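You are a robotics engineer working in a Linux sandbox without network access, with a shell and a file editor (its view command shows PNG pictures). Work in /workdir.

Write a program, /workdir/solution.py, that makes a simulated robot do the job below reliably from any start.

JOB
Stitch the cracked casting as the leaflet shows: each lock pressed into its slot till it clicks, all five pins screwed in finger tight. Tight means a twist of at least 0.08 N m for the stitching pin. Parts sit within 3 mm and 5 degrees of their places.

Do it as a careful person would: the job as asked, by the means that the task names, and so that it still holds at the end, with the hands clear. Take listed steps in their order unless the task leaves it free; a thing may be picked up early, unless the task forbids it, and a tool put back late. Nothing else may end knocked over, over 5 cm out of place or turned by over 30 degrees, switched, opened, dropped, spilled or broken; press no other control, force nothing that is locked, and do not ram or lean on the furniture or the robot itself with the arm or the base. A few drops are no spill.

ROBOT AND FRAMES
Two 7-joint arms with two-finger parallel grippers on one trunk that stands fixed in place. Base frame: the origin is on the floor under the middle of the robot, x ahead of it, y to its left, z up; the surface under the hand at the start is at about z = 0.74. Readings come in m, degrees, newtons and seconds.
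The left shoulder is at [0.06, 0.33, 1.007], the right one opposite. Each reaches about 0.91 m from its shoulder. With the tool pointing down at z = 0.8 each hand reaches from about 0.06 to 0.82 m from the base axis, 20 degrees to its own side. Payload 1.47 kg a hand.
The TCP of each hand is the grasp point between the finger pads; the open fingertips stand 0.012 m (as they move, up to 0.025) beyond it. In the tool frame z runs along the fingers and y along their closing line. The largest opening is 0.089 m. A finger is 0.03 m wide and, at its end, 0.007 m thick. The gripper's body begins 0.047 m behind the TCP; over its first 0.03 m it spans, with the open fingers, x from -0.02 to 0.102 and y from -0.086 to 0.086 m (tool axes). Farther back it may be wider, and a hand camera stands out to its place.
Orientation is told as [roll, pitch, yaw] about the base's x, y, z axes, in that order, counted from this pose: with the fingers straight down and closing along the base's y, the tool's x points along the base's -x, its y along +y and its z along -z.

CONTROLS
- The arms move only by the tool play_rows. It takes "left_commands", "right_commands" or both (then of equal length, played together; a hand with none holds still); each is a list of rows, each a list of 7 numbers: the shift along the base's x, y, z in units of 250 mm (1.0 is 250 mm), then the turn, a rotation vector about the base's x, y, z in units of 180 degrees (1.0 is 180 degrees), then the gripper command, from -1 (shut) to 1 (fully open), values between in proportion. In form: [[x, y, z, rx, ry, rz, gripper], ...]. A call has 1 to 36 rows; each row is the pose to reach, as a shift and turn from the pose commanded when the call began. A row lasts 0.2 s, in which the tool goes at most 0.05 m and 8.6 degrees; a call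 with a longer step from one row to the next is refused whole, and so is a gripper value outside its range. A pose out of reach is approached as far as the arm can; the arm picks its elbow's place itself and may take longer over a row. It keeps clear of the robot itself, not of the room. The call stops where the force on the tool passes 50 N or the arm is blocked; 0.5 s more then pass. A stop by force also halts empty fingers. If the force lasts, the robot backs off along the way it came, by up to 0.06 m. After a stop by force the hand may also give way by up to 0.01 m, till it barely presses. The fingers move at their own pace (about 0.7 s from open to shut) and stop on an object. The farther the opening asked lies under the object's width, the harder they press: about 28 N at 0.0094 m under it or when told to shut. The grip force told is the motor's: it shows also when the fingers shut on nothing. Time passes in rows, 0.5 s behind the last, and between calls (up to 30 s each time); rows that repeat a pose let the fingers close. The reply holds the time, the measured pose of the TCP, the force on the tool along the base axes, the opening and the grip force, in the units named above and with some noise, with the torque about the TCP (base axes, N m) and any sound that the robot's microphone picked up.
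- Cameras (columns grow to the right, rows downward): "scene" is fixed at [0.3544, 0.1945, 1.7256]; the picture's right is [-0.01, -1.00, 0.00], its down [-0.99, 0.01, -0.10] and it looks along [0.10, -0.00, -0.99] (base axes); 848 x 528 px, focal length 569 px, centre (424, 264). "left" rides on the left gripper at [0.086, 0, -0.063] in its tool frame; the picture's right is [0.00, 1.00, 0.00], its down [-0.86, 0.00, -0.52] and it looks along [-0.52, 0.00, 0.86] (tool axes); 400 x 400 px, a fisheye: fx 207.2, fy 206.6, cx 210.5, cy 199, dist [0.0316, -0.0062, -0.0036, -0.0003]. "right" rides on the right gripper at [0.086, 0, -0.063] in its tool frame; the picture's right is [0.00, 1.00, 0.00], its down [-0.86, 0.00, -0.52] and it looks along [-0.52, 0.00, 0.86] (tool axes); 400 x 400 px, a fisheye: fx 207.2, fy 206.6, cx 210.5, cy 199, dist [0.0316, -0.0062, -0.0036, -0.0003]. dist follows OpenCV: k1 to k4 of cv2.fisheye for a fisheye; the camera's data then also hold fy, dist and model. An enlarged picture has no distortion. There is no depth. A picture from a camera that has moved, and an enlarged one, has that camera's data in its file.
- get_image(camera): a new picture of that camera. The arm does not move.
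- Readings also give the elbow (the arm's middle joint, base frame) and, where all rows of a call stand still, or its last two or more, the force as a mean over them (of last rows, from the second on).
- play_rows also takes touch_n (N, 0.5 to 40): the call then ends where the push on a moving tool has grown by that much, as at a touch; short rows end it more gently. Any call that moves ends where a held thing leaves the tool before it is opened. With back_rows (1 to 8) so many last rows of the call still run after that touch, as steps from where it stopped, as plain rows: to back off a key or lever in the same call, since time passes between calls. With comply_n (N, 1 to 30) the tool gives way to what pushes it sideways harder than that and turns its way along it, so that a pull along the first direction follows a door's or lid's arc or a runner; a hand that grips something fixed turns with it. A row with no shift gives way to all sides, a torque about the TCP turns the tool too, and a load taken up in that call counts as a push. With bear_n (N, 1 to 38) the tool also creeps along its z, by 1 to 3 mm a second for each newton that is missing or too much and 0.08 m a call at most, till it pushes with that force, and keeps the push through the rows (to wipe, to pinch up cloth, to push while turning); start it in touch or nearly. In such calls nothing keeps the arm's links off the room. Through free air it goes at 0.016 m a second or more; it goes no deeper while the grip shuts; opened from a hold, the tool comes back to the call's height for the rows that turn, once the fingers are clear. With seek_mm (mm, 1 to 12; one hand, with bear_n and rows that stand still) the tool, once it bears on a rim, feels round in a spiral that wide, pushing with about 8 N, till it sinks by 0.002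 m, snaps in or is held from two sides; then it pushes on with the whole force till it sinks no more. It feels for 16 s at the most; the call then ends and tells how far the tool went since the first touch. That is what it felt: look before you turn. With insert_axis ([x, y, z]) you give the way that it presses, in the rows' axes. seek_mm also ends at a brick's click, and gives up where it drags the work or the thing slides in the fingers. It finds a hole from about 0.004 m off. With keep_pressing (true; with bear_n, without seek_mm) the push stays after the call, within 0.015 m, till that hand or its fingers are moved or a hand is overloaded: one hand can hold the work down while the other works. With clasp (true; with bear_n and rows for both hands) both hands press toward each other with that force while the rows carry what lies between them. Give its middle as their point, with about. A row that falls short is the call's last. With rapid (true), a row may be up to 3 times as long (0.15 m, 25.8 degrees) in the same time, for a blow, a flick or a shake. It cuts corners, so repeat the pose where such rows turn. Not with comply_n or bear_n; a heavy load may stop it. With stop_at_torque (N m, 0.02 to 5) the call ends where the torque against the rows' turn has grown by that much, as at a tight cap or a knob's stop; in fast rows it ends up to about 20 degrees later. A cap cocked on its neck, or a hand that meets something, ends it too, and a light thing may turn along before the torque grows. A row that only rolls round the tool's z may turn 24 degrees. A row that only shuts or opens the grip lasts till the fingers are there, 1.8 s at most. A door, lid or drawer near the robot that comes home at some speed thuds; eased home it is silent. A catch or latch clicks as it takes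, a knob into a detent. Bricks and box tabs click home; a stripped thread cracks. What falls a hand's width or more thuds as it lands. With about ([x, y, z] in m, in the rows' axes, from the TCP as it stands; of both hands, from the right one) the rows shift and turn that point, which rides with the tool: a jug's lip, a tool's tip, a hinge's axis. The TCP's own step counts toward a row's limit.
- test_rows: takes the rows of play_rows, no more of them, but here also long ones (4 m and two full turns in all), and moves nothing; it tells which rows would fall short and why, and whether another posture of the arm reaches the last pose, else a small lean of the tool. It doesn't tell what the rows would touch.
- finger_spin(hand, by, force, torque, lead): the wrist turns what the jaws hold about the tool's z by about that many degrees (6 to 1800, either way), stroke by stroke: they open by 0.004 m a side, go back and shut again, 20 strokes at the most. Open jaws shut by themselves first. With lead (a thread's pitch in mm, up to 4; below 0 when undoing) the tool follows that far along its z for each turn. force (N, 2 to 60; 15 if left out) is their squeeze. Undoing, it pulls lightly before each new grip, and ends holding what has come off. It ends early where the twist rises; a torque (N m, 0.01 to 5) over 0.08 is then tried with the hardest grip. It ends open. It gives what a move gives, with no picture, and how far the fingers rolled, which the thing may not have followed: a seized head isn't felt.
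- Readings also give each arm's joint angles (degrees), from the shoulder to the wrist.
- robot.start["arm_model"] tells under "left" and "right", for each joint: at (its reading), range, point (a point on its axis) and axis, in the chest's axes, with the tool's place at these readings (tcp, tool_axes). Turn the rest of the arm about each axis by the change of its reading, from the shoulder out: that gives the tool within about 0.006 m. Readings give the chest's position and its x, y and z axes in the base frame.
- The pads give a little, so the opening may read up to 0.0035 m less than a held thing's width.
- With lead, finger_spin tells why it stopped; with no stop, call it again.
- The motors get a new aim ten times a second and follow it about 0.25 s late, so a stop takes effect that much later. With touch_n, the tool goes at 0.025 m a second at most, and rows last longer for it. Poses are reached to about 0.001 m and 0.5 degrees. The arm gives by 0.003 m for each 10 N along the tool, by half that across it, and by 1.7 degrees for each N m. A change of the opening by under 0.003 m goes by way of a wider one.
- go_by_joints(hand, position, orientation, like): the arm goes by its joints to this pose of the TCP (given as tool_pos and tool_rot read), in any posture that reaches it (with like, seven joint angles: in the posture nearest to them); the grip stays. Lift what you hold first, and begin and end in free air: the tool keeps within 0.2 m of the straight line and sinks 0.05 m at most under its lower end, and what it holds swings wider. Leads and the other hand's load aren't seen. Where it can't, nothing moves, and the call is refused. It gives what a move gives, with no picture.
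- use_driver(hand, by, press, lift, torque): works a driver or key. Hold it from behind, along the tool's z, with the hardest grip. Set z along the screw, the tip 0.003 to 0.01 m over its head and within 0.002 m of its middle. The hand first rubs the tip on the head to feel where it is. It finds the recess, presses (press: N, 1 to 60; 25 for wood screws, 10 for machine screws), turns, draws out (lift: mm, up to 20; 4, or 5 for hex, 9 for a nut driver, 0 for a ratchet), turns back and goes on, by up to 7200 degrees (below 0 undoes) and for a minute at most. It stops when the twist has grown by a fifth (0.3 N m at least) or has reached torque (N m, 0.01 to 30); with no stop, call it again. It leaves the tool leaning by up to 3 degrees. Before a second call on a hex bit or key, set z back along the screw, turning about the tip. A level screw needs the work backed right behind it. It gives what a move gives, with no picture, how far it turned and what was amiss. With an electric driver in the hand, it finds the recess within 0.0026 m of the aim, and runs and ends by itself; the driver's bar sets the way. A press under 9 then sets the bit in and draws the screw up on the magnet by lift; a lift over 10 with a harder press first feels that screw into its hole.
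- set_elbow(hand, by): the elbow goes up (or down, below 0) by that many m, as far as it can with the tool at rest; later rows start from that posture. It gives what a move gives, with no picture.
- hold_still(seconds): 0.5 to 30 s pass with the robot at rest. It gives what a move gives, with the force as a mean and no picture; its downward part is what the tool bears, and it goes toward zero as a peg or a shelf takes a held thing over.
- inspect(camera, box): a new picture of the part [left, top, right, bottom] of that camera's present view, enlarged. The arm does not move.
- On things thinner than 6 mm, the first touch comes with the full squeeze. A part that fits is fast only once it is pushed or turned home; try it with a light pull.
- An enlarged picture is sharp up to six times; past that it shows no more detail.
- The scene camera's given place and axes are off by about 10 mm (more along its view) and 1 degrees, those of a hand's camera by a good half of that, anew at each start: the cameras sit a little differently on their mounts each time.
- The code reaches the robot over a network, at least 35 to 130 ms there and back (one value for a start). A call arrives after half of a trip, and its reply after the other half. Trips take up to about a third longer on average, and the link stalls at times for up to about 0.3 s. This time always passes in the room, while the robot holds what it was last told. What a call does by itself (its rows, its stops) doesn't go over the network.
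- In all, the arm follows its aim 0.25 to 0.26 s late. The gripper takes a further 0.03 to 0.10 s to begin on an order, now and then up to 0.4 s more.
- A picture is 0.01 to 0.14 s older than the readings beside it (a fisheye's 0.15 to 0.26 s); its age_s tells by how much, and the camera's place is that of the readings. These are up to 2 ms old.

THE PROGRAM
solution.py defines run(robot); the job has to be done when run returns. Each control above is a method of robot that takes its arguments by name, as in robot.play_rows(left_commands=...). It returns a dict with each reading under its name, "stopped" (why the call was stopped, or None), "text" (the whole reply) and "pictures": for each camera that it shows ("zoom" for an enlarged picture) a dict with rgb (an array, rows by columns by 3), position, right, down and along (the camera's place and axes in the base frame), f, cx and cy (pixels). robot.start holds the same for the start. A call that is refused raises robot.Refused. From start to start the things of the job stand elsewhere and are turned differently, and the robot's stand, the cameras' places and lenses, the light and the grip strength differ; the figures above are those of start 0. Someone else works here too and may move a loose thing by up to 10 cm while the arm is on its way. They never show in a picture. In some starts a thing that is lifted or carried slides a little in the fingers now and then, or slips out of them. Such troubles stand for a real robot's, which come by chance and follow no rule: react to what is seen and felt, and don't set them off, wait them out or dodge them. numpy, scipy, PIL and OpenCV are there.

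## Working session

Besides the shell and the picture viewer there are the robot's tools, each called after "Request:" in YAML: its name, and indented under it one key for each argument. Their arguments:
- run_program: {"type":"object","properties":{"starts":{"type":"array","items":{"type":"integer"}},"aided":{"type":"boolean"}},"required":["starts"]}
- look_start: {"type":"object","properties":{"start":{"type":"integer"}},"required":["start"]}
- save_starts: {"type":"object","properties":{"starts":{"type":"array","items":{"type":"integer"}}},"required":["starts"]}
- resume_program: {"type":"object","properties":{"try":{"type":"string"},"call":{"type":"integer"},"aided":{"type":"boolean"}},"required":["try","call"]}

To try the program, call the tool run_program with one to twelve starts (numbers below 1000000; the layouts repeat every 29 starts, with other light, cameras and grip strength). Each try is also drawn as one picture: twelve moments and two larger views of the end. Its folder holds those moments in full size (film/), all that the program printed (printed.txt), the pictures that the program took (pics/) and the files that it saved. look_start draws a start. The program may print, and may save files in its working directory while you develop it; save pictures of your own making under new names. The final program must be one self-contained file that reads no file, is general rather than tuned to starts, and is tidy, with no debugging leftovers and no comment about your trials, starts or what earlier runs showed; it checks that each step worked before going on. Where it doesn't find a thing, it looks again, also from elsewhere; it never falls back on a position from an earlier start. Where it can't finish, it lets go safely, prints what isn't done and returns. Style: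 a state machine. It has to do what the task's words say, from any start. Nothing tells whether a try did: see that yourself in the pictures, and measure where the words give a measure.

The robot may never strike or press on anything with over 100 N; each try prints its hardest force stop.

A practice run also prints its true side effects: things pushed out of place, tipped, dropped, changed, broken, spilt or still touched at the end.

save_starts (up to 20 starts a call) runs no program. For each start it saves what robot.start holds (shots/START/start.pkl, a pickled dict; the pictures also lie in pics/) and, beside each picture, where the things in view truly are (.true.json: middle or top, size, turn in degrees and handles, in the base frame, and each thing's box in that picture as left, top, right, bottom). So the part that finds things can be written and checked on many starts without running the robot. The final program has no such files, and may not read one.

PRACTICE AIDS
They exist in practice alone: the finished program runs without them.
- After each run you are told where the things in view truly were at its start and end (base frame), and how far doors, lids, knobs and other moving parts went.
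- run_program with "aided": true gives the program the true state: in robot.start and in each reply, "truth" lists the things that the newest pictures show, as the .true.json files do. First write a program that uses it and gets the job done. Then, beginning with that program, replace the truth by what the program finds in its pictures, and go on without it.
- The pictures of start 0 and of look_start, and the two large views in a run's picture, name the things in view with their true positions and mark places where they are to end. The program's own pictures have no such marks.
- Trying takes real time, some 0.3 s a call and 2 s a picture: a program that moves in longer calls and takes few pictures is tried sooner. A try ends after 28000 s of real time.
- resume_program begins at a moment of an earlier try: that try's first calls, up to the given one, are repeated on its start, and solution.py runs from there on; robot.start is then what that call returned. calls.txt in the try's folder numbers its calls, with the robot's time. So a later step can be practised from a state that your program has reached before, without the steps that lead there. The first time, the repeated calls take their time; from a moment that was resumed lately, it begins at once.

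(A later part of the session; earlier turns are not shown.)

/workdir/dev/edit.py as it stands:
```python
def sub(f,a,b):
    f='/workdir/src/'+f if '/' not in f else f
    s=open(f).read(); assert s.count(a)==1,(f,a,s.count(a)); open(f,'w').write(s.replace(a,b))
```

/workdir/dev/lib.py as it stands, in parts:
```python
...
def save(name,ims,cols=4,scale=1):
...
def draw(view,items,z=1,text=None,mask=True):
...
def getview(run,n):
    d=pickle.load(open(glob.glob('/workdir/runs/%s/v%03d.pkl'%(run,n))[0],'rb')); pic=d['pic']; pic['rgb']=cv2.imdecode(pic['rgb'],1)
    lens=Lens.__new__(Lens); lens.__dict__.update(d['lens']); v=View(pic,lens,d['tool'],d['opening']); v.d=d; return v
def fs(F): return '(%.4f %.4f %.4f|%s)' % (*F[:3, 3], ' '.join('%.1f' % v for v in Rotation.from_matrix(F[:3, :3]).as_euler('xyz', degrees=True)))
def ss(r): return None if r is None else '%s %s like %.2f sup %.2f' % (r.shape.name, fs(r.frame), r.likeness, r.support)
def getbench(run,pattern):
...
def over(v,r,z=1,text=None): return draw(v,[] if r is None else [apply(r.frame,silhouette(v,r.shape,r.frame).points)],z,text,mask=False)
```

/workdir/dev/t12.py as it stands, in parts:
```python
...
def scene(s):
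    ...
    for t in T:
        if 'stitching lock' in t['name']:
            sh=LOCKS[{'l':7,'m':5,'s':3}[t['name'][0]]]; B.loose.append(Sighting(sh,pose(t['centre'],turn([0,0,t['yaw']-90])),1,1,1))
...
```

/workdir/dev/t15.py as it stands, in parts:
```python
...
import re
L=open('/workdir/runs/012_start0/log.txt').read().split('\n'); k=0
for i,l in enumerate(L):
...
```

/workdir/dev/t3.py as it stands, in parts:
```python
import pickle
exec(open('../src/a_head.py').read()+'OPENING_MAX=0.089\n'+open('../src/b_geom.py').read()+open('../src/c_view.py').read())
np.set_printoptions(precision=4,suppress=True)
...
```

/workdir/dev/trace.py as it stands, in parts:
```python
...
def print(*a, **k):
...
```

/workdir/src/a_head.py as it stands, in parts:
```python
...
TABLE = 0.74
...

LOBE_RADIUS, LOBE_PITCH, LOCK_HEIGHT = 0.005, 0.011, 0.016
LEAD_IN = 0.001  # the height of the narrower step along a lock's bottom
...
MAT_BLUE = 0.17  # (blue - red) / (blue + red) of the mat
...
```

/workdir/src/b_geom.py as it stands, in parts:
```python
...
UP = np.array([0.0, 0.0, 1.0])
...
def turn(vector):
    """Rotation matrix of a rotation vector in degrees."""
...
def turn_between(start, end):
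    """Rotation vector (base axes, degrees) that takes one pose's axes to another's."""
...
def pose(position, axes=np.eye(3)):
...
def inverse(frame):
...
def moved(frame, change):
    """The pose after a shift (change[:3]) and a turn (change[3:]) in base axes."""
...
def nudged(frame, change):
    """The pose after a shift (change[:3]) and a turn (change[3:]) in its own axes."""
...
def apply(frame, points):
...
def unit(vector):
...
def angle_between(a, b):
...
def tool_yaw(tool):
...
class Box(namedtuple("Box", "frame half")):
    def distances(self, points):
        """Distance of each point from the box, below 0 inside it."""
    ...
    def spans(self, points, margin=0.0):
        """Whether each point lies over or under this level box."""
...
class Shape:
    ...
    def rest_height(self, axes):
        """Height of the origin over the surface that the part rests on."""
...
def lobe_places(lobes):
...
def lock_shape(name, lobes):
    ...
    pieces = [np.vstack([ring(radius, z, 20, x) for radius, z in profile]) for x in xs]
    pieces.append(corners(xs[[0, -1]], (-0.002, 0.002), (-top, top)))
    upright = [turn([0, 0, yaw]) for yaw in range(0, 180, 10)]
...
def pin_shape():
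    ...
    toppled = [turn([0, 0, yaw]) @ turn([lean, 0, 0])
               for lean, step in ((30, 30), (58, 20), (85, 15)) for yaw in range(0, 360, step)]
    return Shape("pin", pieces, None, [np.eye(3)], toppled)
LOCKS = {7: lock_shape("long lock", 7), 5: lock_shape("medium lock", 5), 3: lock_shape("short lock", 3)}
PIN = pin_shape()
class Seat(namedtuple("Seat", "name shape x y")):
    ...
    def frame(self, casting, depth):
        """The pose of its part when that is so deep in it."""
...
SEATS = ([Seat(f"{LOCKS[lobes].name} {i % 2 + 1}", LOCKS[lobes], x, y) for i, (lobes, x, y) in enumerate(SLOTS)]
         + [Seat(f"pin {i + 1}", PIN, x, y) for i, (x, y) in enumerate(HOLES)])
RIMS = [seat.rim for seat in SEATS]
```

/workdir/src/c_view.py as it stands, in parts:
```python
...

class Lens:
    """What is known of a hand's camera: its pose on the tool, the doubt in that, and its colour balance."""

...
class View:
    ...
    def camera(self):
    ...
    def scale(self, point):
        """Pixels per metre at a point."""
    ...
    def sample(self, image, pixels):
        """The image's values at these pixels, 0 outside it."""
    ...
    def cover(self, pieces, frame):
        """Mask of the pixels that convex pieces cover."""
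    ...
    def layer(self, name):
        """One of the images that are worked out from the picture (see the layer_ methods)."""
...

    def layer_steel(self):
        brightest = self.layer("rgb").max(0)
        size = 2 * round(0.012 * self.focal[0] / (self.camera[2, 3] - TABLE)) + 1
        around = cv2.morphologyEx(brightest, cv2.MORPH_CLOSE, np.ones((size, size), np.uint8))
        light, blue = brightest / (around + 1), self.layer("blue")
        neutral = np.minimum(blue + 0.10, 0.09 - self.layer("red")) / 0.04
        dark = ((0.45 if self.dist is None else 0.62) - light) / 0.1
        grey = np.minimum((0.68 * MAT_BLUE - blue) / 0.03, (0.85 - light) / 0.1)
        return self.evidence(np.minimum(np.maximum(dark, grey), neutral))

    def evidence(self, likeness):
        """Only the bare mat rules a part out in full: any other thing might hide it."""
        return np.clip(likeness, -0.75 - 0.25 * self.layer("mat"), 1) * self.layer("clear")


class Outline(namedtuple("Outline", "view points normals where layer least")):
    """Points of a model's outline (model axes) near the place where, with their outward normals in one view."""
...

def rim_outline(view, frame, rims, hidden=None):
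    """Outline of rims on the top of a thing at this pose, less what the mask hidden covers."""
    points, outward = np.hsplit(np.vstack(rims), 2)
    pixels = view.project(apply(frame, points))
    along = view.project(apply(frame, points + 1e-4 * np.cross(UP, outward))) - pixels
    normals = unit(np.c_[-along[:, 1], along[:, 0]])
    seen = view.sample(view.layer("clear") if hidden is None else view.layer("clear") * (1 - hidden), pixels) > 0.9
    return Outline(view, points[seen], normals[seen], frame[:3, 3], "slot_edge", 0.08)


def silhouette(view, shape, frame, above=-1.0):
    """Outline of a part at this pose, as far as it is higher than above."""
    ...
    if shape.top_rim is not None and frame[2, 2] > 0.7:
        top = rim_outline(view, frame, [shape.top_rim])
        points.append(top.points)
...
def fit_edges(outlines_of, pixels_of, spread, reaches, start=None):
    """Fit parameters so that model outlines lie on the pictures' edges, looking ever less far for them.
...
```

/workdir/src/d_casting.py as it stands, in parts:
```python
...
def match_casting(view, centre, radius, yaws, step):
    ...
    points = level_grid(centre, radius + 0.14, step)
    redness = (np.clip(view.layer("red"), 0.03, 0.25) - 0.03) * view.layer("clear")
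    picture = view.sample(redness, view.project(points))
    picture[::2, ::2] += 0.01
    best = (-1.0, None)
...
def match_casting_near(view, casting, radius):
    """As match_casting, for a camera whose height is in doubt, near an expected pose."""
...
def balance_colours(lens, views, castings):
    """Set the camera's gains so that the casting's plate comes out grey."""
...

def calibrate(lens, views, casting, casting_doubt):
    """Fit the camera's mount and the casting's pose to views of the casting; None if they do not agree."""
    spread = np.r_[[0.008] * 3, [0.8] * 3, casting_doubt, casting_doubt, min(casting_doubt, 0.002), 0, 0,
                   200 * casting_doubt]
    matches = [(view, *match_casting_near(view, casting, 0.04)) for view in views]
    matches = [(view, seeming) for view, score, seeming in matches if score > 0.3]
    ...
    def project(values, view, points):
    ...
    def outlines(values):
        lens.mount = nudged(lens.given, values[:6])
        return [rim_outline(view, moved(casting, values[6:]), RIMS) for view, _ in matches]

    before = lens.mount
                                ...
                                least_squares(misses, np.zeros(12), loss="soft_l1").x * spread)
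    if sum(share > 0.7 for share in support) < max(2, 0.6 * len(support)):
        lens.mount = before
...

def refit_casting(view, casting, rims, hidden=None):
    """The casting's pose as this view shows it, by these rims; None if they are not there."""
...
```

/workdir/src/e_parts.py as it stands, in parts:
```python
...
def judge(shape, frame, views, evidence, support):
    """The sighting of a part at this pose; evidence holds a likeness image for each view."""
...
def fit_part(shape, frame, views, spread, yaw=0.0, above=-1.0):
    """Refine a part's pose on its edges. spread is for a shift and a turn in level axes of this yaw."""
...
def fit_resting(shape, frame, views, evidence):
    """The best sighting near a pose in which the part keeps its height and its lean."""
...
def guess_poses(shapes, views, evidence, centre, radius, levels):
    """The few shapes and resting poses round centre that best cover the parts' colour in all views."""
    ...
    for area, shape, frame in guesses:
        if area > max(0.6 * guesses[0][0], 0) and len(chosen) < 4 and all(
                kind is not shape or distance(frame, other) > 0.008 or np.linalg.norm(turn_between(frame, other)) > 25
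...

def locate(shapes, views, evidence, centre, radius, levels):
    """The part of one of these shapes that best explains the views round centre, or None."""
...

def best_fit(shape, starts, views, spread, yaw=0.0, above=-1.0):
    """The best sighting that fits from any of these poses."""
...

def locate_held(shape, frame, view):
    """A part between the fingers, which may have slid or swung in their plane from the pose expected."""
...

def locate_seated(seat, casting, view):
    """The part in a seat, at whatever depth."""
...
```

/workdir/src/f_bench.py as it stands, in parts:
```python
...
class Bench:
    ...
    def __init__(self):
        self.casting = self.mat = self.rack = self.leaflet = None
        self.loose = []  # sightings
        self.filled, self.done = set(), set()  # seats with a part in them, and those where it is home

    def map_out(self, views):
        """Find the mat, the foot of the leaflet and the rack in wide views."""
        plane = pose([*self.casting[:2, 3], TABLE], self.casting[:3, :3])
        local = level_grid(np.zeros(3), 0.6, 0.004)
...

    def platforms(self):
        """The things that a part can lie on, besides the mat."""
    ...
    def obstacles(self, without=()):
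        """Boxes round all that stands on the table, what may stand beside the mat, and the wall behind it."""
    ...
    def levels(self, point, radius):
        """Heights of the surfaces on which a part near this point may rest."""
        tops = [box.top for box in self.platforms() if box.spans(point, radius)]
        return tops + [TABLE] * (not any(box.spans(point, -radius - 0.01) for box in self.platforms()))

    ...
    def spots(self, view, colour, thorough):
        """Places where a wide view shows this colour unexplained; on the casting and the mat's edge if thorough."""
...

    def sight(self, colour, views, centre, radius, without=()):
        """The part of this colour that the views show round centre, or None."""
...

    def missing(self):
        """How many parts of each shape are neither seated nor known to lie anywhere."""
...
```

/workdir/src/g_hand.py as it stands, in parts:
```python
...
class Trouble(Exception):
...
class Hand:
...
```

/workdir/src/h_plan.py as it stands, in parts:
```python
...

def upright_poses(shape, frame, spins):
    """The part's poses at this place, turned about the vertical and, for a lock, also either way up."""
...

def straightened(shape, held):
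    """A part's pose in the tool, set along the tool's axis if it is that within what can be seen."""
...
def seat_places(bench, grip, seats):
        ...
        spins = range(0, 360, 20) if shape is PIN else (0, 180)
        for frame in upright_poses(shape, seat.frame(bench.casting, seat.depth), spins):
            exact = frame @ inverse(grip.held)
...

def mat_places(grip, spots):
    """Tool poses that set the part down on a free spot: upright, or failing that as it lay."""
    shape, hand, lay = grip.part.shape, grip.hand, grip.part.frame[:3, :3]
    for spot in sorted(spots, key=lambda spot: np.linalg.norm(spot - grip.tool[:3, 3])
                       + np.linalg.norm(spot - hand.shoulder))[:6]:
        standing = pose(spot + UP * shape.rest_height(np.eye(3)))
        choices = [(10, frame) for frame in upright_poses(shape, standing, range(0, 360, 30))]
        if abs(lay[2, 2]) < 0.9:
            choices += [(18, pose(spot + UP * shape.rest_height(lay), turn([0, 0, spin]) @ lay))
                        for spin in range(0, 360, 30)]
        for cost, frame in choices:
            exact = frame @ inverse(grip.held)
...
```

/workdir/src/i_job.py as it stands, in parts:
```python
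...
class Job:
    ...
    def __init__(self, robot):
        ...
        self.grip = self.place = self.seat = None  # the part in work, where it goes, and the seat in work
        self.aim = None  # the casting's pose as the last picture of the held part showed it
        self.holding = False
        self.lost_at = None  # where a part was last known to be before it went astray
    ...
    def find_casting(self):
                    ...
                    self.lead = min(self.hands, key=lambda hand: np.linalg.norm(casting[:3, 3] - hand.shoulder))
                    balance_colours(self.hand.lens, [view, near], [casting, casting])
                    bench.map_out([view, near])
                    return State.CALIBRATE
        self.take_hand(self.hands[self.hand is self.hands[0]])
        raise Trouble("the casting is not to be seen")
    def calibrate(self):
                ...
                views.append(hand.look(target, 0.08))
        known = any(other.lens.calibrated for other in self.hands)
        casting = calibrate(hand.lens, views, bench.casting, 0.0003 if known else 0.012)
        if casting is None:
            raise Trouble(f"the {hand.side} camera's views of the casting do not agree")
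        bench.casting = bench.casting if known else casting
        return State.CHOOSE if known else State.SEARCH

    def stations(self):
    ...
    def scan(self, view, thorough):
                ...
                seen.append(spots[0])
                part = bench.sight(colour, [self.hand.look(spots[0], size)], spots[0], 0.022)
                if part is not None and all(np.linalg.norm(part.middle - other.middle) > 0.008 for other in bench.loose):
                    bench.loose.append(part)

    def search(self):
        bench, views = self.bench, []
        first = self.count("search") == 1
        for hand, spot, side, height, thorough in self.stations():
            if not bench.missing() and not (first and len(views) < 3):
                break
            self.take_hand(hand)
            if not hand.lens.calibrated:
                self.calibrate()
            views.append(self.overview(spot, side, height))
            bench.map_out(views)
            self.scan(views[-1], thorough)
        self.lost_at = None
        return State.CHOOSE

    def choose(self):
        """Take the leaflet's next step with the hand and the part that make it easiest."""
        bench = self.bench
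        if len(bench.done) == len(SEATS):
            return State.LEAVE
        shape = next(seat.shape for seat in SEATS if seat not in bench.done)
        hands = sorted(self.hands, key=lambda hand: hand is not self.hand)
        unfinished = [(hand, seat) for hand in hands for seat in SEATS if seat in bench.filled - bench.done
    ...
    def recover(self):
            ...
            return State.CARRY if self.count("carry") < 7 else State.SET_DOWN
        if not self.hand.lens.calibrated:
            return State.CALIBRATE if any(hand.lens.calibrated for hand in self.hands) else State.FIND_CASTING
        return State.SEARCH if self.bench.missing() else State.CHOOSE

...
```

View /workdir/v/a.png

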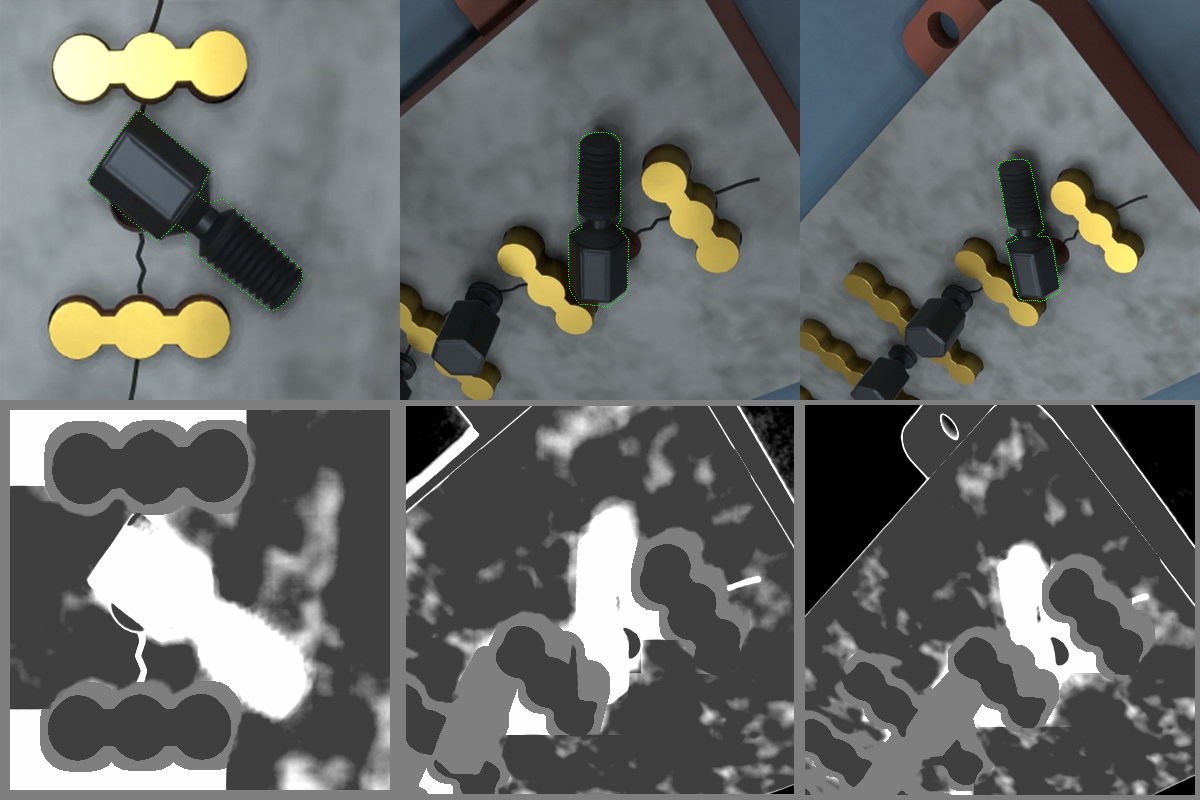

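```bash
cd /workdir/dev; cat > reg.py <<'E'
"""regression of bench.sight on traced zoom views: python3 reg.py RUNGLOB [colour] [-v]"""
from lib import *
import re
stats=Counter(); ims=[]
for d in sorted(glob.glob('/workdir/runs/'+sys.argv[1])):
    run=d.split('/')[-1]; L=open(d+'/log.txt').read().split('\n'); snaps=sorted(int(f.split('/')[-1][1:5]) for f in glob.glob(d+'/b*.pkl')); seen=Counter()
    for i,l in enumerate(L):
        m=re.search(r'look (\d+) call (\d+) \[',l)
        if not m or 'locate (' not in L[i+1]: continue
        v=getview(run,int(m[1])); p=v.d['point']; T=[t for t in v.d['truth'] if 'stitching' in t['name']]
        later=[s for s in snaps if s>=int(m[2])]; earlier=[s for s in snaps if s<=int(m[2])]
        b=getbench(run,'%04d'%earlier[-1])
        if b.mat.half[1]<0.33 or b.rack is None: b2=getbench(run,'%04d'%later[0]); b.mat,b.rack,b.leaflet=b2.mat,b2.rack,b2.leaflet
        b.loose=[q for q in b.loose if np.linalg.norm(q.middle-p)>0.02]
        t=min(T,key=lambda t:np.linalg.norm((t['centre']-p)[:2])) if T else None
        if t and np.linalg.norm((t['centre']-p)[:2])>0.02: t=None
        colour='gold' if 'lock' in L[i+1].split('(')[1] else 'steel'
        if len(sys.argv)>2 and sys.argv[2] not in (colour,'all'): continue
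        key=(tuple(p.round(2)),tuple(v.tool[:3,3].round(2))); seen[key]+=1
        if seen[key]>2: continue
        if t and ('pin' in t['name'])!=(colour=='steel'): t=None
        if t and t['tilt']<5 and 0.764<t['centre'][2]<0.772 and b.platforms()[0].spans(np.array(t['centre'])): continue
        r=b.sight(colour,[v],p,0.022 if v.d['state']=='search' else 0.016)
        if t is None: k='none ok' if r is None else 'FALSE'
        elif r is None: k='MISS'
        else:
            e=1000*(r.middle-t['centre']); tilt=angle_between(r.frame[:3,2],UP)
            k='ok' if np.linalg.norm(e)<3 and abs(tilt-t['tilt'])<12 else 'WRONG'
        stats[colour,'tilt' if t and t['tilt']>5 else '',k]+=1
        if k.isupper() or ('-v' in sys.argv and t and t['tilt']>5):
            print(run,m[1],v.d['state'],k,ss(r),t and (t['centre'],t['tilt']))
            if k.isupper(): ims.append(over(v,r,1,run[4:]+' '+m[1]+' '+k))
print(sorted(stats.items()))
if ims: save('a',ims[:12],4,0.7)
E
python3 reg.py '012*' steel | cut -c1-170 | tail -32
python3 - <<'E'
from edit import sub
sub('b_geom.py','(85, 15)','(90, 15)')
sub('c_view.py','''    def layer_steel(self):
        brightest = self.layer("rgb").max(0)
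        size = 2 * round(0.012 * self.focal[0] / (self.camera[2, 3] - TABLE)) + 1
        around = cv2.morphologyEx(brightest, cv2.MORPH_CLOSE, np.ones((size, size), np.uint8))
        light, blue = brightest / (around + 1), self.layer("blue")
        neutral = np.minimum(blue + 0.10, 0.09 - self.layer("red")) / 0.04
        dark = ((0.45 if self.dist is None else 0.62) - light) / 0.1
        grey = np.minimum((0.68 * MAT_BLUE - blue) / 0.03, (0.85 - light) / 0.1)
        return self.evidence(np.minimum(np.maximum(dark, grey), neutral))
''','''    def layer_steel(self):
        brightest, blue = self.layer("rgb").max(0), self.layer("blue")
        size = 2 * round(0.012 * self.focal[0] / (self.camera[2, 3] - TABLE)) + 1
        around = cv2.morphologyEx(brightest, cv2.MORPH_CLOSE, np.ones((size, size), np.uint8))
        unlike = MAT_BLUE - blue
        if self.dist is None:
            around = np.minimum(around, 1.2 * background(brightest, size))
            unlike = np.abs(blue - background(blue, size))
        light = brightest / (around + 1)
        neutral = np.minimum(blue + 0.10, 0.09 - self.layer("red")) / 0.04
        dark = ((0.5 if self.dist is None else 0.62) - light) / 0.1
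        grey = np.minimum((unlike - 0.32 * MAT_BLUE) / 0.03, (0.85 - light) / 0.1)
        return self.evidence(np.minimum(np.maximum(dark, grey), neutral))
''')
sub('c_view.py','''class Lens:
''','''def background(image, size):
    """An image less all that is smaller than size (pixels)."""
    step = max(size // 8, 1)
    coarse = ndimage.median_filter(image[step // 2::step, step // 2::step], 2 * size // step + 1, mode="mirror")
    return cv2.resize(coarse, image.shape[::-1])


class Lens:
''')
E
echo; python3 reg.py '012*' steel -v | cut -c1-170 | tail -40
```

```text
012_start1 94 examine MISS None ([0.647, 0.133, 0.772], 90)
012_start1 95 examine MISS None ([0.647, 0.133, 0.772], 90)
012_start1 97 search FALSE pin (0.4101 -0.0921 0.7599|54.2 -25.1 148.3) like 0.53 sup 0.50 None
012_start1 130 examine MISS None ([0.647, 0.133, 0.772], 90)
012_start1 131 examine MISS None ([0.647, 0.133, 0.772], 90)
012_start1 158 examine MISS None ([0.647, 0.133, 0.772], 90)
012_start1 162 search FALSE pin (0.4104 -0.0909 0.7598|54.2 -25.1 150.1) like 0.55 sup 0.54 None
012_start1 198 search FALSE pin (0.4108 -0.0916 0.7598|54.2 -25.1 150.3) like 0.54 sup 0.53 None
012_start3 12 search MISS None ([0.554, -0.24, 0.759], 0)
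[(('steel', '', 'FALSE'), 3), (('steel', '', 'MISS'), 1), (('steel', '', 'none ok'), 164), (('steel', '', 'ok'), 29), (('steel', 'tilt', 'MISS'), 5), (('steel', 'tilt', '

012_start1 93 search ok pin (0.6369 0.1403 0.7724|90.0 0.0 -128.2) like 0.65 sup 0.59 ([0.647, 0.133, 0.772], 90)
012_start1 94 examine ok pin (0.6371 0.1410 0.7723|90.0 -0.0 -128.4) like 0.67 sup 0.80 ([0.647, 0.133, 0.772], 90)
012_start1 95 examine ok pin (0.6392 0.1389 0.7723|90.0 0.0 -128.5) like 0.61 sup 0.53 ([0.647, 0.133, 0.772], 90)
012_start1 97 search FALSE pin (0.4101 -0.0921 0.7599|54.2 -25.1 148.3) like 0.51 sup 0.50 None
012_start1 129 search ok pin (0.6377 0.1401 0.7722|90.0 0.0 -127.6) like 0.56 sup 0.78 ([0.647, 0.133, 0.772], 90)
012_start1 130 examine ok pin (0.6373 0.1406 0.7722|90.0 0.0 -128.4) like 0.68 sup 0.81 ([0.647, 0.133, 0.772], 90)
012_start1 131 examine ok pin (0.6374 0.1407 0.7722|90.0 0.0 -128.3) like 0.62 sup 0.71 ([0.647, 0.133, 0.772], 90)
012_start1 156 search ok pin (0.6374 0.1400 0.7722|90.0 0.0 -127.5) like 0.48 sup 0.73 ([0.647, 0.133, 0.772], 90)
012_start1 158 examine WRONG pin (0.6473 0.1166 0.7950|26.6 -14.5 -28.3) like 0.59 sup 0.53 ([0.647, 0.133, 0.772], 90)
012_start1 162 search FALSE pin (0.4104 -0.0909 0.7598|54.2 -25.1 150.1) like 0.54 sup 0.54 None
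012_start1 194 search ok pin (0.6376 0.1399 0.7722|90.0 0.0 -127.5) like 0.55 sup 0.75 ([0.647, 0.133, 0.772], 90)
012_start1 198 search FALSE pin (0.4108 -0.0916 0.7599|54.2 -25.1 150.4) like 0.53 sup 0.52 None
012_start1 228 search ok pin (0.6377 0.1401 0.7722|90.0 0.0 -127.5) like 0.51 sup 0.76 ([0.647, 0.133, 0.772], 90)
012_start1 235 search ok pin (0.6371 0.1400 0.7724|90.0 0.0 -128.2) like 0.64 sup 0.63 ([0.647, 0.133, 0.772], 90)
012_start27 11 search ok pin (0.5117 -0.0727 0.7689|30.0 0.0 -39.6) like 0.71 sup 0.91 ([0.516, -0.068, 0.758], 31)
012_start27 104 search ok pin (0.5117 -0.0719 0.7688|30.0 0.0 -40.1) like 0.79 sup 0.61 ([0.516, -0.068, 0.758], 31)
012_start27 141 search ok pin (0.5115 -0.0724 0.7688|30.0 0.0 -40.2) like 0.81 sup 0.60 ([0.516, -0.068, 0.758], 31)
012_start27 157 search ok pin (0.5116 -0.0723 0.7688|30.0 0.0 -40.0) like 0.79 sup 0.62 ([0.516, -0.068, 0.758], 31)
012_start27 171 search ok pin (0.5114 -0.0716 0.7688|30.0 0.0 -40.2) like 0.81 sup 0.61 ([0.516, -0.068, 0.758], 31)
012_start3 12 search MISS None ([0.554, -0.24, 0.759], 0)
[(('steel', '', 'FALSE'), 3), (('steel', '', 'MISS'), 1), (('steel', '', 'none ok'), 164), (('steel', '', 'ok'), 29), (('steel', 'tilt', 'WRONG'), 1), (('steel', 'tilt', 
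```

```bash
cd /workdir/dev; python3 - <<'E'
from edit import sub
# ---- casting
sub('c_view.py','''def rim_outline(view, frame, rims, hidden=None):
    """Outline of rims on the top of a thing at this pose, less what the mask hidden covers."""
    points, outward = np.hsplit(np.vstack(rims), 2)
    pixels = view.project(apply(frame, points))
    along = view.project(apply(frame, points + 1e-4 * np.cross(UP, outward))) - pixels
    normals = unit(np.c_[-along[:, 1], along[:, 0]])
    seen = view.sample(view.layer("clear") if hidden is None else view.layer("clear") * (1 - hidden), pixels) > 0.9
    return Outline(view, points[seen], normals[seen], frame[:3, 3], "slot_edge", 0.08)
''','''def rim_outline(view, frame, rim):
    """Outline of a rim on the top of a thing at this pose."""
    points, outward = np.hsplit(rim, 2)
    pixels = view.project(apply(frame, points))
    along = view.project(apply(frame, points + 1e-4 * np.cross(UP, outward))) - pixels
    normals = unit(np.c_[-along[:, 1], along[:, 0]])
    seen = view.sample(view.layer("clear"), pixels) > 0.9
    return Outline(view, points[seen], normals[seen], frame[:3, 3], "slot_edge", 0.08)
''')
sub('c_view.py','rim_outline(view, frame, [shape.top_rim])','rim_outline(view, frame, shape.top_rim)')
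sub('b_geom.py','RIMS = [seat.rim for seat in SEATS]\n','')
sub('d_casting.py','''    redness = (np.clip(view.layer("red"), 0.03, 0.25) - 0.03) * view.layer("clear")
    picture = view.sample(redness, view.project(points))
''','''    warmth = np.clip(np.maximum(view.layer("red") - 0.03, -0.1 - view.layer("blue")), 0, 0.22)
    picture = view.sample(warmth * view.layer("clear"), view.project(points))
''')
sub('d_casting.py','''def calibrate(lens, views, casting, casting_doubt):
    """Fit the camera's mount and the casting's pose to views of the casting; None if they do not agree."""
    spread = np.r_[[0.008] * 3, [0.8] * 3, casting_doubt, casting_doubt, min(casting_doubt, 0.002), 0, 0,
                   200 * casting_doubt]
''','''def casting_marks(view, casting, filled, others=()):
    """Two outlines in the casting's axes: the rims of its empty seats, and the locks in the filled ones.

    others lists shape and pose of further parts that may hide them.
    """
    def merged(outlines, hidden):
        points, normals = np.vstack([o.points for o in outlines]), np.vstack([o.normals for o in outlines])
        hidden = np.float32(cv2.dilate(hidden, np.ones((9, 9), np.uint8)))
        seen = view.sample(hidden, view.project(apply(casting, points))) < 0.1
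        return outlines[0]._replace(points=points[seen], normals=normals[seen], where=casting[:3, 3])

    hidden = view.cover([], casting)
    for shape, frame in [*others, *((PIN, seat.frame(casting, seat.depth)) for seat in filled if seat.shape is PIN)]:
        hidden |= view.cover(shape.pieces, frame)
    locks, covered = [], hidden.copy()
    for seat in filled:
        if seat.shape is not PIN:
            frame = seat.frame(casting, seat.depth)
            outline = silhouette(view, seat.shape, frame, casting[2, 3] + 0.0015)
            locks.append(outline._replace(points=apply(inverse(casting) @ frame, outline.points)))
            covered |= view.cover(seat.shape.pieces, frame)
    rims = [rim_outline(view, casting, seat.rim) for seat in SEATS if seat not in filled]
    return [merged(outlines, mask) for outlines, mask in ((rims, covered), (locks, hidden)) if outlines]


def calibrate(lens, views, casting, casting_doubt, filled=()):
    """Fit the camera's mount and the casting's pose to views of the casting; None if they do not agree."""
    spread = np.r_[[0.008] * 3, [0.8] * 3, casting_doubt, casting_doubt, 0, 0, 0, 200 * casting_doubt]
''')
sub('d_casting.py','''        return [rim_outline(view, moved(casting, values[6:]), RIMS) for view, _ in matches]
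''','''        return [max(casting_marks(view, moved(casting, values[6:]), filled), key=lambda outline: len(outline.points))
                for view, _ in matches]
''')
sub('d_casting.py','share > 0.7 for','share > 0.6 for')
s=open('/workdir/src/d_casting.py').read(); s=s[:s.index('def refit_casting')]+'''def refit_casting(view, casting, filled, others):
    """The casting's pose as this view shows it, near the one expected; None if it is not there."""
    marks = casting_marks(view, casting, filled, others)
    values, support = fit_edges(lambda values: marks,
                                lambda values, outline: view.project(apply(moved(casting, values), outline.points)),
                                (0.002, 0.002, 0, 0, 0, 0.3), (0.004, 0.003, 0.002, 0.001, 0.0006, 0.0006))
    counts = [len(outline.points) for outline in marks]
    return moved(casting, values) if np.dot(support, counts) > max(0.5 * sum(counts), 60) else None
'''; open('/workdir/src/d_casting.py','w').write(s)
E
cat > t17.py <<'E'
from lib import *
import re
L=open('/workdir/runs/012_start3/log.txt').read().split('\n')
groups=[];cur=None
for l in L:
    if '== CALIBRATE right' in l: cur=[]; groups.append(cur)
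    elif '== ' in l: cur=None
    m=re.search(r'look (\d+)',l)
    if m and cur is not None: cur.append(int(m[1]))
b=getbench('012_start3','0419'); print(fs(b.casting))
for g in groups[:4]:
    vs=[getview('012_start3',n) for n in g]; lens=vs[0].lens
    for v in vs: v.lens=lens
    print(g,[round(match_casting_near(v,b.casting,0.04)[0],2) for v in vs])
    t=time.time(); r=calibrate(lens,vs,b.casting,0.0003,b.filled); print(r is not None and fs(r),fs(inverse(lens.given)@lens.mount),time.time()-t)
    if g is groups[0]: save('a',[draw(v,[apply(b.casting,o.points) for o in casting_marks(v,b.casting,b.filled)]) for v in vs],3)
for run,ns,snap in (('012_start27',(45,46,47,48),'0272'),('012_start1',(83,84,85,86,87),'0477')):
    b=getbench(run,snap)
    for n in ns:
        v=getview(run,n); t=time.time(); r=refit_casting(v,b.casting,b.filled,[]); print(n,None if r is None else (1000*(r-b.casting)[:3,3],turn_between(b.casting,r)[2]),time.time()-t)
        if r is not None and n in (46,47,48): print('   ',ss(locate_seated(SEATS[6],r,v)))
E
python3 t17.py
```

```text
(0.6320 0.0702 0.7655|0.0 0.0 -0.1)
[55, 56, 57, 58, 59, 60] [0.56, 0.5, 0.67, 0.65, 0.65, 0.66]
(0.6320 0.0701 0.7655|0.0 0.0 -0.0) (0.0021 0.0027 -0.0025|-0.9 -1.3 0.4) 4.220991373062134
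[61, 62, 63, 64, 65, 66] [0.52, 0.5, 0.66, 0.61, 0.63, 0.64]
(0.6319 0.0702 0.7655|0.0 0.0 -0.0) (0.0017 0.0025 -0.0024|-1.0 -1.1 0.4) 4.046193361282349
[67, 68, 69, 70, 71] [0.5, 0.59, 0.58, 0.62, 0.67]
(0.6322 0.0701 0.7655|0.0 0.0 0.0) (0.0025 0.0022 -0.0022|-1.0 -1.4 0.5) 3.7289962768554688
[72, 73, 74, 75, 76] [0.51, 0.53, 0.57, 0.59, 0.71]
(0.6322 0.0704 0.7655|0.0 0.0 -0.0) (0.0022 0.0025 -0.0022|-0.9 -1.4 0.3) 4.116915702819824
45 (array([-0.175 ,  0.1973,  0.    ]), np.float64(-0.046176479576744436)) 0.09351706504821777
46 (array([-1.6147,  0.5492,  0.    ]), np.float64(0.754587124797108)) 0.06277132034301758
    pin (0.5222 0.2046 0.7834|0.0 0.0 39.8) like 0.48 sup 0.99
47 (array([-1.6358,  0.4917,  0.    ]), np.float64(0.7822371106689446)) 0.07909512519836426
    pin (0.5221 0.2045 0.7833|0.0 0.0 40.8) like 0.56 sup 0.86
48 (array([-1.7461,  0.1662,  0.    ]), np.float64(0.7452098796866361)) 0.05782914161682129
    pin (0.5221 0.2043 0.7828|0.0 0.0 37.6) like 0.47 sup 0.86
83 (array([-0.134 , -0.3458,  0.    ]), np.float64(-0.0846353313423848)) 0.05830788612365723
84 (array([-0.4061, -0.0442,  0.    ]), np.float64(0.21979159110490054)) 0.059293270111083984
85 (array([-0.3356,  0.0146,  0.    ]), np.float64(0.03494563829791195)) 0.07854032516479492
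86 (array([-0.3091, -0.1465,  0.    ]), np.float64(0.03705382095585314)) 0.07563400268554688
87 (array([-0.3988, -0.3637,  0.    ]), np.float64(-0.005700153682192039)) 0.07571864128112793
```

View /workdir/v/a.png

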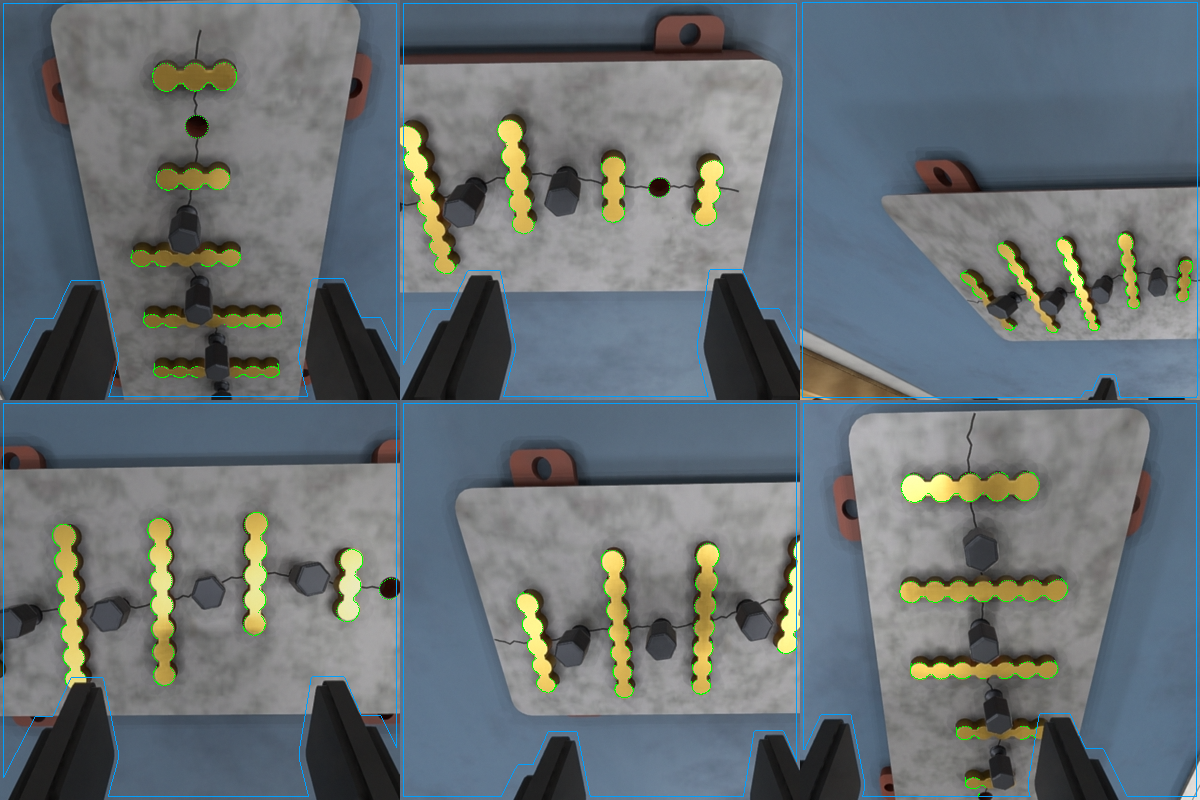

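```bash
cd /workdir/dev; python3 - <<'E'
from edit import sub
# ---- parts
sub('e_parts.py','len(chosen) < 4','len(chosen) < 6')
s=open('/workdir/src/e_parts.py').read()
a=s.index('def locate(shapes'); b=s.index('def best_fit')
s=s[:a]+'''def right_way_up(part, view):
    """A lock that lies on its side, with its z set away from the step along its bottom."""
    xs = np.arange(-part.shape.half[0], part.shape.half[0], 0.0002)[5:-5]
    aside = np.abs(xs[:, None] - lobe_places(len(part.shape.pieces) - 1)).min(1)
    ys = np.sign(part.frame[2, 1]) * np.sqrt(np.maximum(LOBE_RADIUS ** 2 - aside ** 2, WEB_HALF ** 2))
    zs = np.outer([1, -1], LOCK_HEIGHT / 2 - LEAD_IN * np.array([0.7, 1.1, 1.5, 1.9]))
    points = np.stack(np.broadcast_arrays(xs[:, None, None], ys[:, None, None], zs), -1)
    shades = view.sample(view.layer("rgb")[1], view.project(apply(part.frame, points)))
    at_top, at_bottom = np.abs(np.diff(shades)).mean((0, 2))
    return part if at_bottom > at_top else part._replace(frame=nudged(part.frame, [0, 0, 0, 180, 0, 0]))


def fit_freely(part, views, evidence):
    """A sighting refined in all six freedoms, where that fits clearly better: the part may lean on something."""
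    tilts = [0] if part.support > 0.6 else [0, 12, -12, 25, -25]
    level = unit(np.cross(UP, part.frame[:3, part.shape.half.argmax()]))
    fits = [fit_part(part.shape, moved(part.frame, np.r_[UP * abs(tilt) / 3000, tilt * level]), views,
                     (0.003, 0.003, 0.004, 15, 15, 15)) for tilt in tilts]
    frame, support = max(fits, key=lambda fit: sum(fit[1]))
    return judge(part.shape, frame, views, evidence, support) if np.mean(support) > part.support + 0.12 else part


def locate(guesses, views, evidence, possible):
    """The possible sighting, near one of these shapes and poses, that best explains the views; or None."""
    sightings = sorted((fit_resting(shape, frame, views, evidence) for shape, frame in guesses),
                       key=lambda sighting: -sighting.area * (0.1 + sighting.support))
    if len(views) > 1:
        sightings = [fit_freely(sighting, views, evidence) for sighting in sightings[:2]]
    best = max(filter(possible, sightings), key=lambda sighting: sighting.area * (0.1 + sighting.support), default=None)
    if best is not None and best.shape is not PIN and abs(best.frame[2, 1]) > 0.7:
        return right_way_up(best, max(views, key=lambda view: view.scale(best.middle)))
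    return best


'''+s[b:]
a=s.index('def locate_held'); b=s.index('def locate_seated')
s=s[:a]+'''def locate_held(shape, frame, view, suspect):
    """A part between the fingers, which may have slid or swung in their plane from the pose expected."""
    yaw, (across, spin) = tool_yaw(view.tool), (0.0, 8) if shape is PIN else (0.001, 0.5)
    unmoved = best_fit(shape, [frame], [view], (0.003, across, 0, 0, 0.4, spin), yaw)
    if unmoved.support > (0.75 if suspect else 0.55):
        return unmoved
    axes = turn([0, 0, yaw])
    starts = [moved(frame, np.r_[axes @ [along, 0, 0], axes @ [0, swing, 0]])
              for along, swing in product((-0.01, -0.005, 0, 0.005, 0.01), (-24, -12, 0, 12, 24))]
    slid = best_fit(shape, starts, [view], (0.004, across, 0.002, 0, 10, spin), yaw)
    return slid if slid.support > unmoved.support + 0.15 else unmoved


'''+s[b:]
open('/workdir/src/e_parts.py','w').write(s)
sub('a_head.py','LOBE_RADIUS, LOBE_PITCH, LOCK_HEIGHT = 0.005, 0.011, 0.016','LOBE_RADIUS, LOBE_PITCH, WEB_HALF, LOCK_HEIGHT = 0.005, 0.011, 0.002, 0.016')
sub('b_geom.py','(-0.002, 0.002), (-top, top)','(-WEB_HALF, WEB_HALF), (-top, top)')
# ---- bench
sub('f_bench.py','''        self.loose = []  # sightings
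''','''        self.views = []  # the wide views that the map is made of
        self.loose, self.doubted = [], []  # sightings, and places where one was not borne out
''')
sub('f_bench.py','''    def map_out(self, views):
        """Find the mat, the foot of the leaflet and the rack in wide views."""
        plane =''','''    def map_out(self, view):
        """Find the mat, the foot of the leaflet and the rack, with the help of one more wide view."""
        views = self.views = self.views[:7] + [view]
        plane =''')
sub('f_bench.py','''    def platforms(self):''','''    def track_casting(self, view, held=()):
        """Follow the casting, which is not fixed, in a close view of it. Tells whether it is there."""
        casting = refit_casting(view, self.casting, self.filled,
                                [*held, *((part.shape, part.frame) for part in self.loose)])
        self.casting = self.casting if casting is None else casting
        return casting is not None

    def platforms(self):''')
sub('f_bench.py','''        tops = [box.top for box in self.platforms() if box.spans(point, radius)]
''','''        locks = [seat.shape.box(seat.frame(self.casting, seat.depth)) for seat in self.done if seat.shape is not PIN]
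        tops = sorted({round(box.top, 3) for box in self.platforms() + locks if box.spans(point, radius)})
''')
s=open('/workdir/src/f_bench.py').read()
a=s.index('    def sight('); b=s.index('    def missing(')
s=s[:a]+'''    def can_rest(self, part, without=()):
        """Whether a part could stay so: one that leans needs something to lean on."""
        if np.abs(part.frame[2, :3]).max() > 0.97 or (part.shape is PIN and abs(part.frame[2, 2]) < 0.25):
            return True
        skin = apply(part.frame, part.shape.skin)
        return any(box.top > skin[:, 2].min() + 0.003 and box.distances(skin).min() < 0.008
                   for box in self.obstacles(without))

    def sight(self, colour, views, centre, radius, earlier=()):
        """The part of this colour that the views show round centre, or None. earlier holds its last sighting."""
        evidence = [self.evidence(view, colour, earlier) for view in views]
        shapes = [shape for shape in (PIN, *LOCKS.values()) if shape.colour == colour]
        guesses = guess_poses(shapes, views, evidence, centre, radius, self.levels(centre, radius))
        guesses += [(part.shape, part.frame) for part in earlier]
        return locate(guesses, views, evidence, lambda part: part.likeness > 0.3 and self.can_rest(part, earlier))

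    def note(self, colour, view, spot, thorough):
        """Take note of the part, loose or in a seat, that a close view of a spot shows."""
        for seat in SEATS:
            if (seat not in self.filled and seat.shape.colour == colour
                    and math.hypot(*(seat.frame(self.casting, 0)[:3, 3] - spot)[:2]) < 0.018):
                part = locate_seated(seat, self.casting, view)
                if part.sure and part.support > 0.7:
                    self.filled.add(seat)
                    return
        part = self.sight(colour, [view], spot, 0.022)
        if part is not None and all(np.linalg.norm(part.middle - other.middle) > 0.008 for other in self.loose):
            doubts = sum(np.linalg.norm(part.middle - place) < 0.015 for place in self.doubted)
            if part.support > (0.33 if thorough and part.likeness > 0.6 else 0.5) + 0.1 * doubts:
                self.loose.append(part)

'''+s[b:]
open('/workdir/src/f_bench.py','w').write(s)
# ---- plan
s=open('/workdir/src/h_plan.py').read()
a=s.index('def upright_poses'); b=s.index('def straightened')
s=s[:a]+'''def spun(frame, spins):
    """The pose, turned about the vertical by each of these angles."""
    return [moved(frame, np.array([0, 0, 0, 0, 0, spin])) for spin in spins]


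'''+s[b:]
open('/workdir/src/h_plan.py','w').write(s)
sub('h_plan.py','upright_poses(shape, seat.frame(bench.casting, seat.depth), spins)','spun(seat.frame(bench.casting, seat.depth), spins)')
sub('h_plan.py','''def mat_places(grip, spots):
    """Tool poses that set the part down on a free spot: upright, or failing that as it lay."""
''','''def mat_places(grip, spots):
    """Tool poses that set the part down on a free spot: upright, or failing that lying with its top to the robot."""
''')
sub('h_plan.py','''        standing = pose(spot + UP * shape.rest_height(np.eye(3)))
        choices = [(10, frame) for frame in upright_poses(shape, standing, range(0, 360, 30))]
        if abs(lay[2, 2]) < 0.9:
            choices += [(18, pose(spot + UP * shape.rest_height(lay), turn([0, 0, spin]) @ lay))
                        for spin in range(0, 360, 30)]
''','''        choices = [(10, frame) for frame in spun(pose(spot + UP * shape.rest_height(np.eye(3))), range(0, 360, 30))]
        if abs(lay[2, 2]) < 0.9:
            choices += [(32 + angle_between(frame[:3, 2], -spot * [1, 1, 0]) / 20, frame)
                        for frame in spun(pose(spot + UP * shape.rest_height(lay), lay), range(0, 360, 30))]
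''')
# ---- job
sub('i_job.py','''        self.aim = None  # the casting's pose as the last picture of the held part showed it
''','')
sub('i_job.py','''                    bench.map_out([view, near])
                    return State.CALIBRATE
''','''                    bench.map_out(view)
                    bench.map_out(near)
                    return State.CALIBRATE
''')
sub('i_job.py','''                    balance_colours(self.hand.lens, [view, near], [casting, casting])
''','''                    if not self.hand.lens.calibrated:
                        balance_colours(self.hand.lens, [view, near], [casting, casting])
''')
sub('i_job.py','''        known = any(other.lens.calibrated for other in self.hands)
        casting = calibrate(hand.lens, views, bench.casting, 0.0003 if known else 0.012)
        if casting is None:
            raise Trouble(f"the {hand.side} camera's views of the casting do not agree")
        bench.casting = bench.casting if known else casting
        return State.CHOOSE if known else State.SEARCH
''','''        known = not hand.lens.calibrated and any(other.lens.calibrated for other in self.hands)
        casting = calibrate(hand.lens, views, bench.casting, 0.0003 if known else 0.012, bench.filled)
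        if casting is None:
            raise Trouble(f"the {hand.side} camera's views of the casting do not agree")
        bench.casting = bench.casting if known else casting
        return State.CHOOSE if self.tries["search"] else State.SEARCH

    def fit_for_work(self, hand):
        return hand.lens.calibrated or self.tries["calibrate", hand.side] < 4
''')
sub('i_job.py','''                part = bench.sight(colour, [self.hand.look(spots[0], size)], spots[0], 0.022)
                if part is not None and all(np.linalg.norm(part.middle - other.middle) > 0.008 for other in bench.loose):
                    bench.loose.append(part)
''','''                bench.note(colour, self.hand.look(spots[0], size), spots[0], thorough)
''')
s=open('/workdir/src/i_job.py').read()
a=s.index('    def search(self)'); b=s.index('    def choose(self)')
s=s[:a]+'''    def search(self):
        """Look from one station after another till every part is known. At first, three are needed for the map."""
        bench, first = self.bench, self.count("search") == 1
        for index, (hand, spot, side, height, thorough) in enumerate(self.stations()):
            if not bench.missing() and not (first and index < 3):
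                break
            if self.fit_for_work(hand):
                self.take_hand(hand)
                if not hand.lens.calibrated:
                    return State.CALIBRATE
                try:
                    view = self.overview(spot, side, height)
                except Trouble as trouble:
                    print(f"SEARCH: {trouble}")
                    continue
                if first:
                    bench.map_out(view)
                self.scan(view, thorough)
        self.lost_at = None
        return State.CHOOSE

'''+s[b:]
open('/workdir/src/i_job.py','w').write(s)
E
grep -n "def choose" -A32 ../src/i_job.py | head -5
```

```text
224:    def choose(self):
225-        """Take the leaflet's next step with the hand and the part that make it easiest."""
226-        bench = self.bench
227-        if len(bench.done) == len(SEATS):
228-            return State.LEAVE
```

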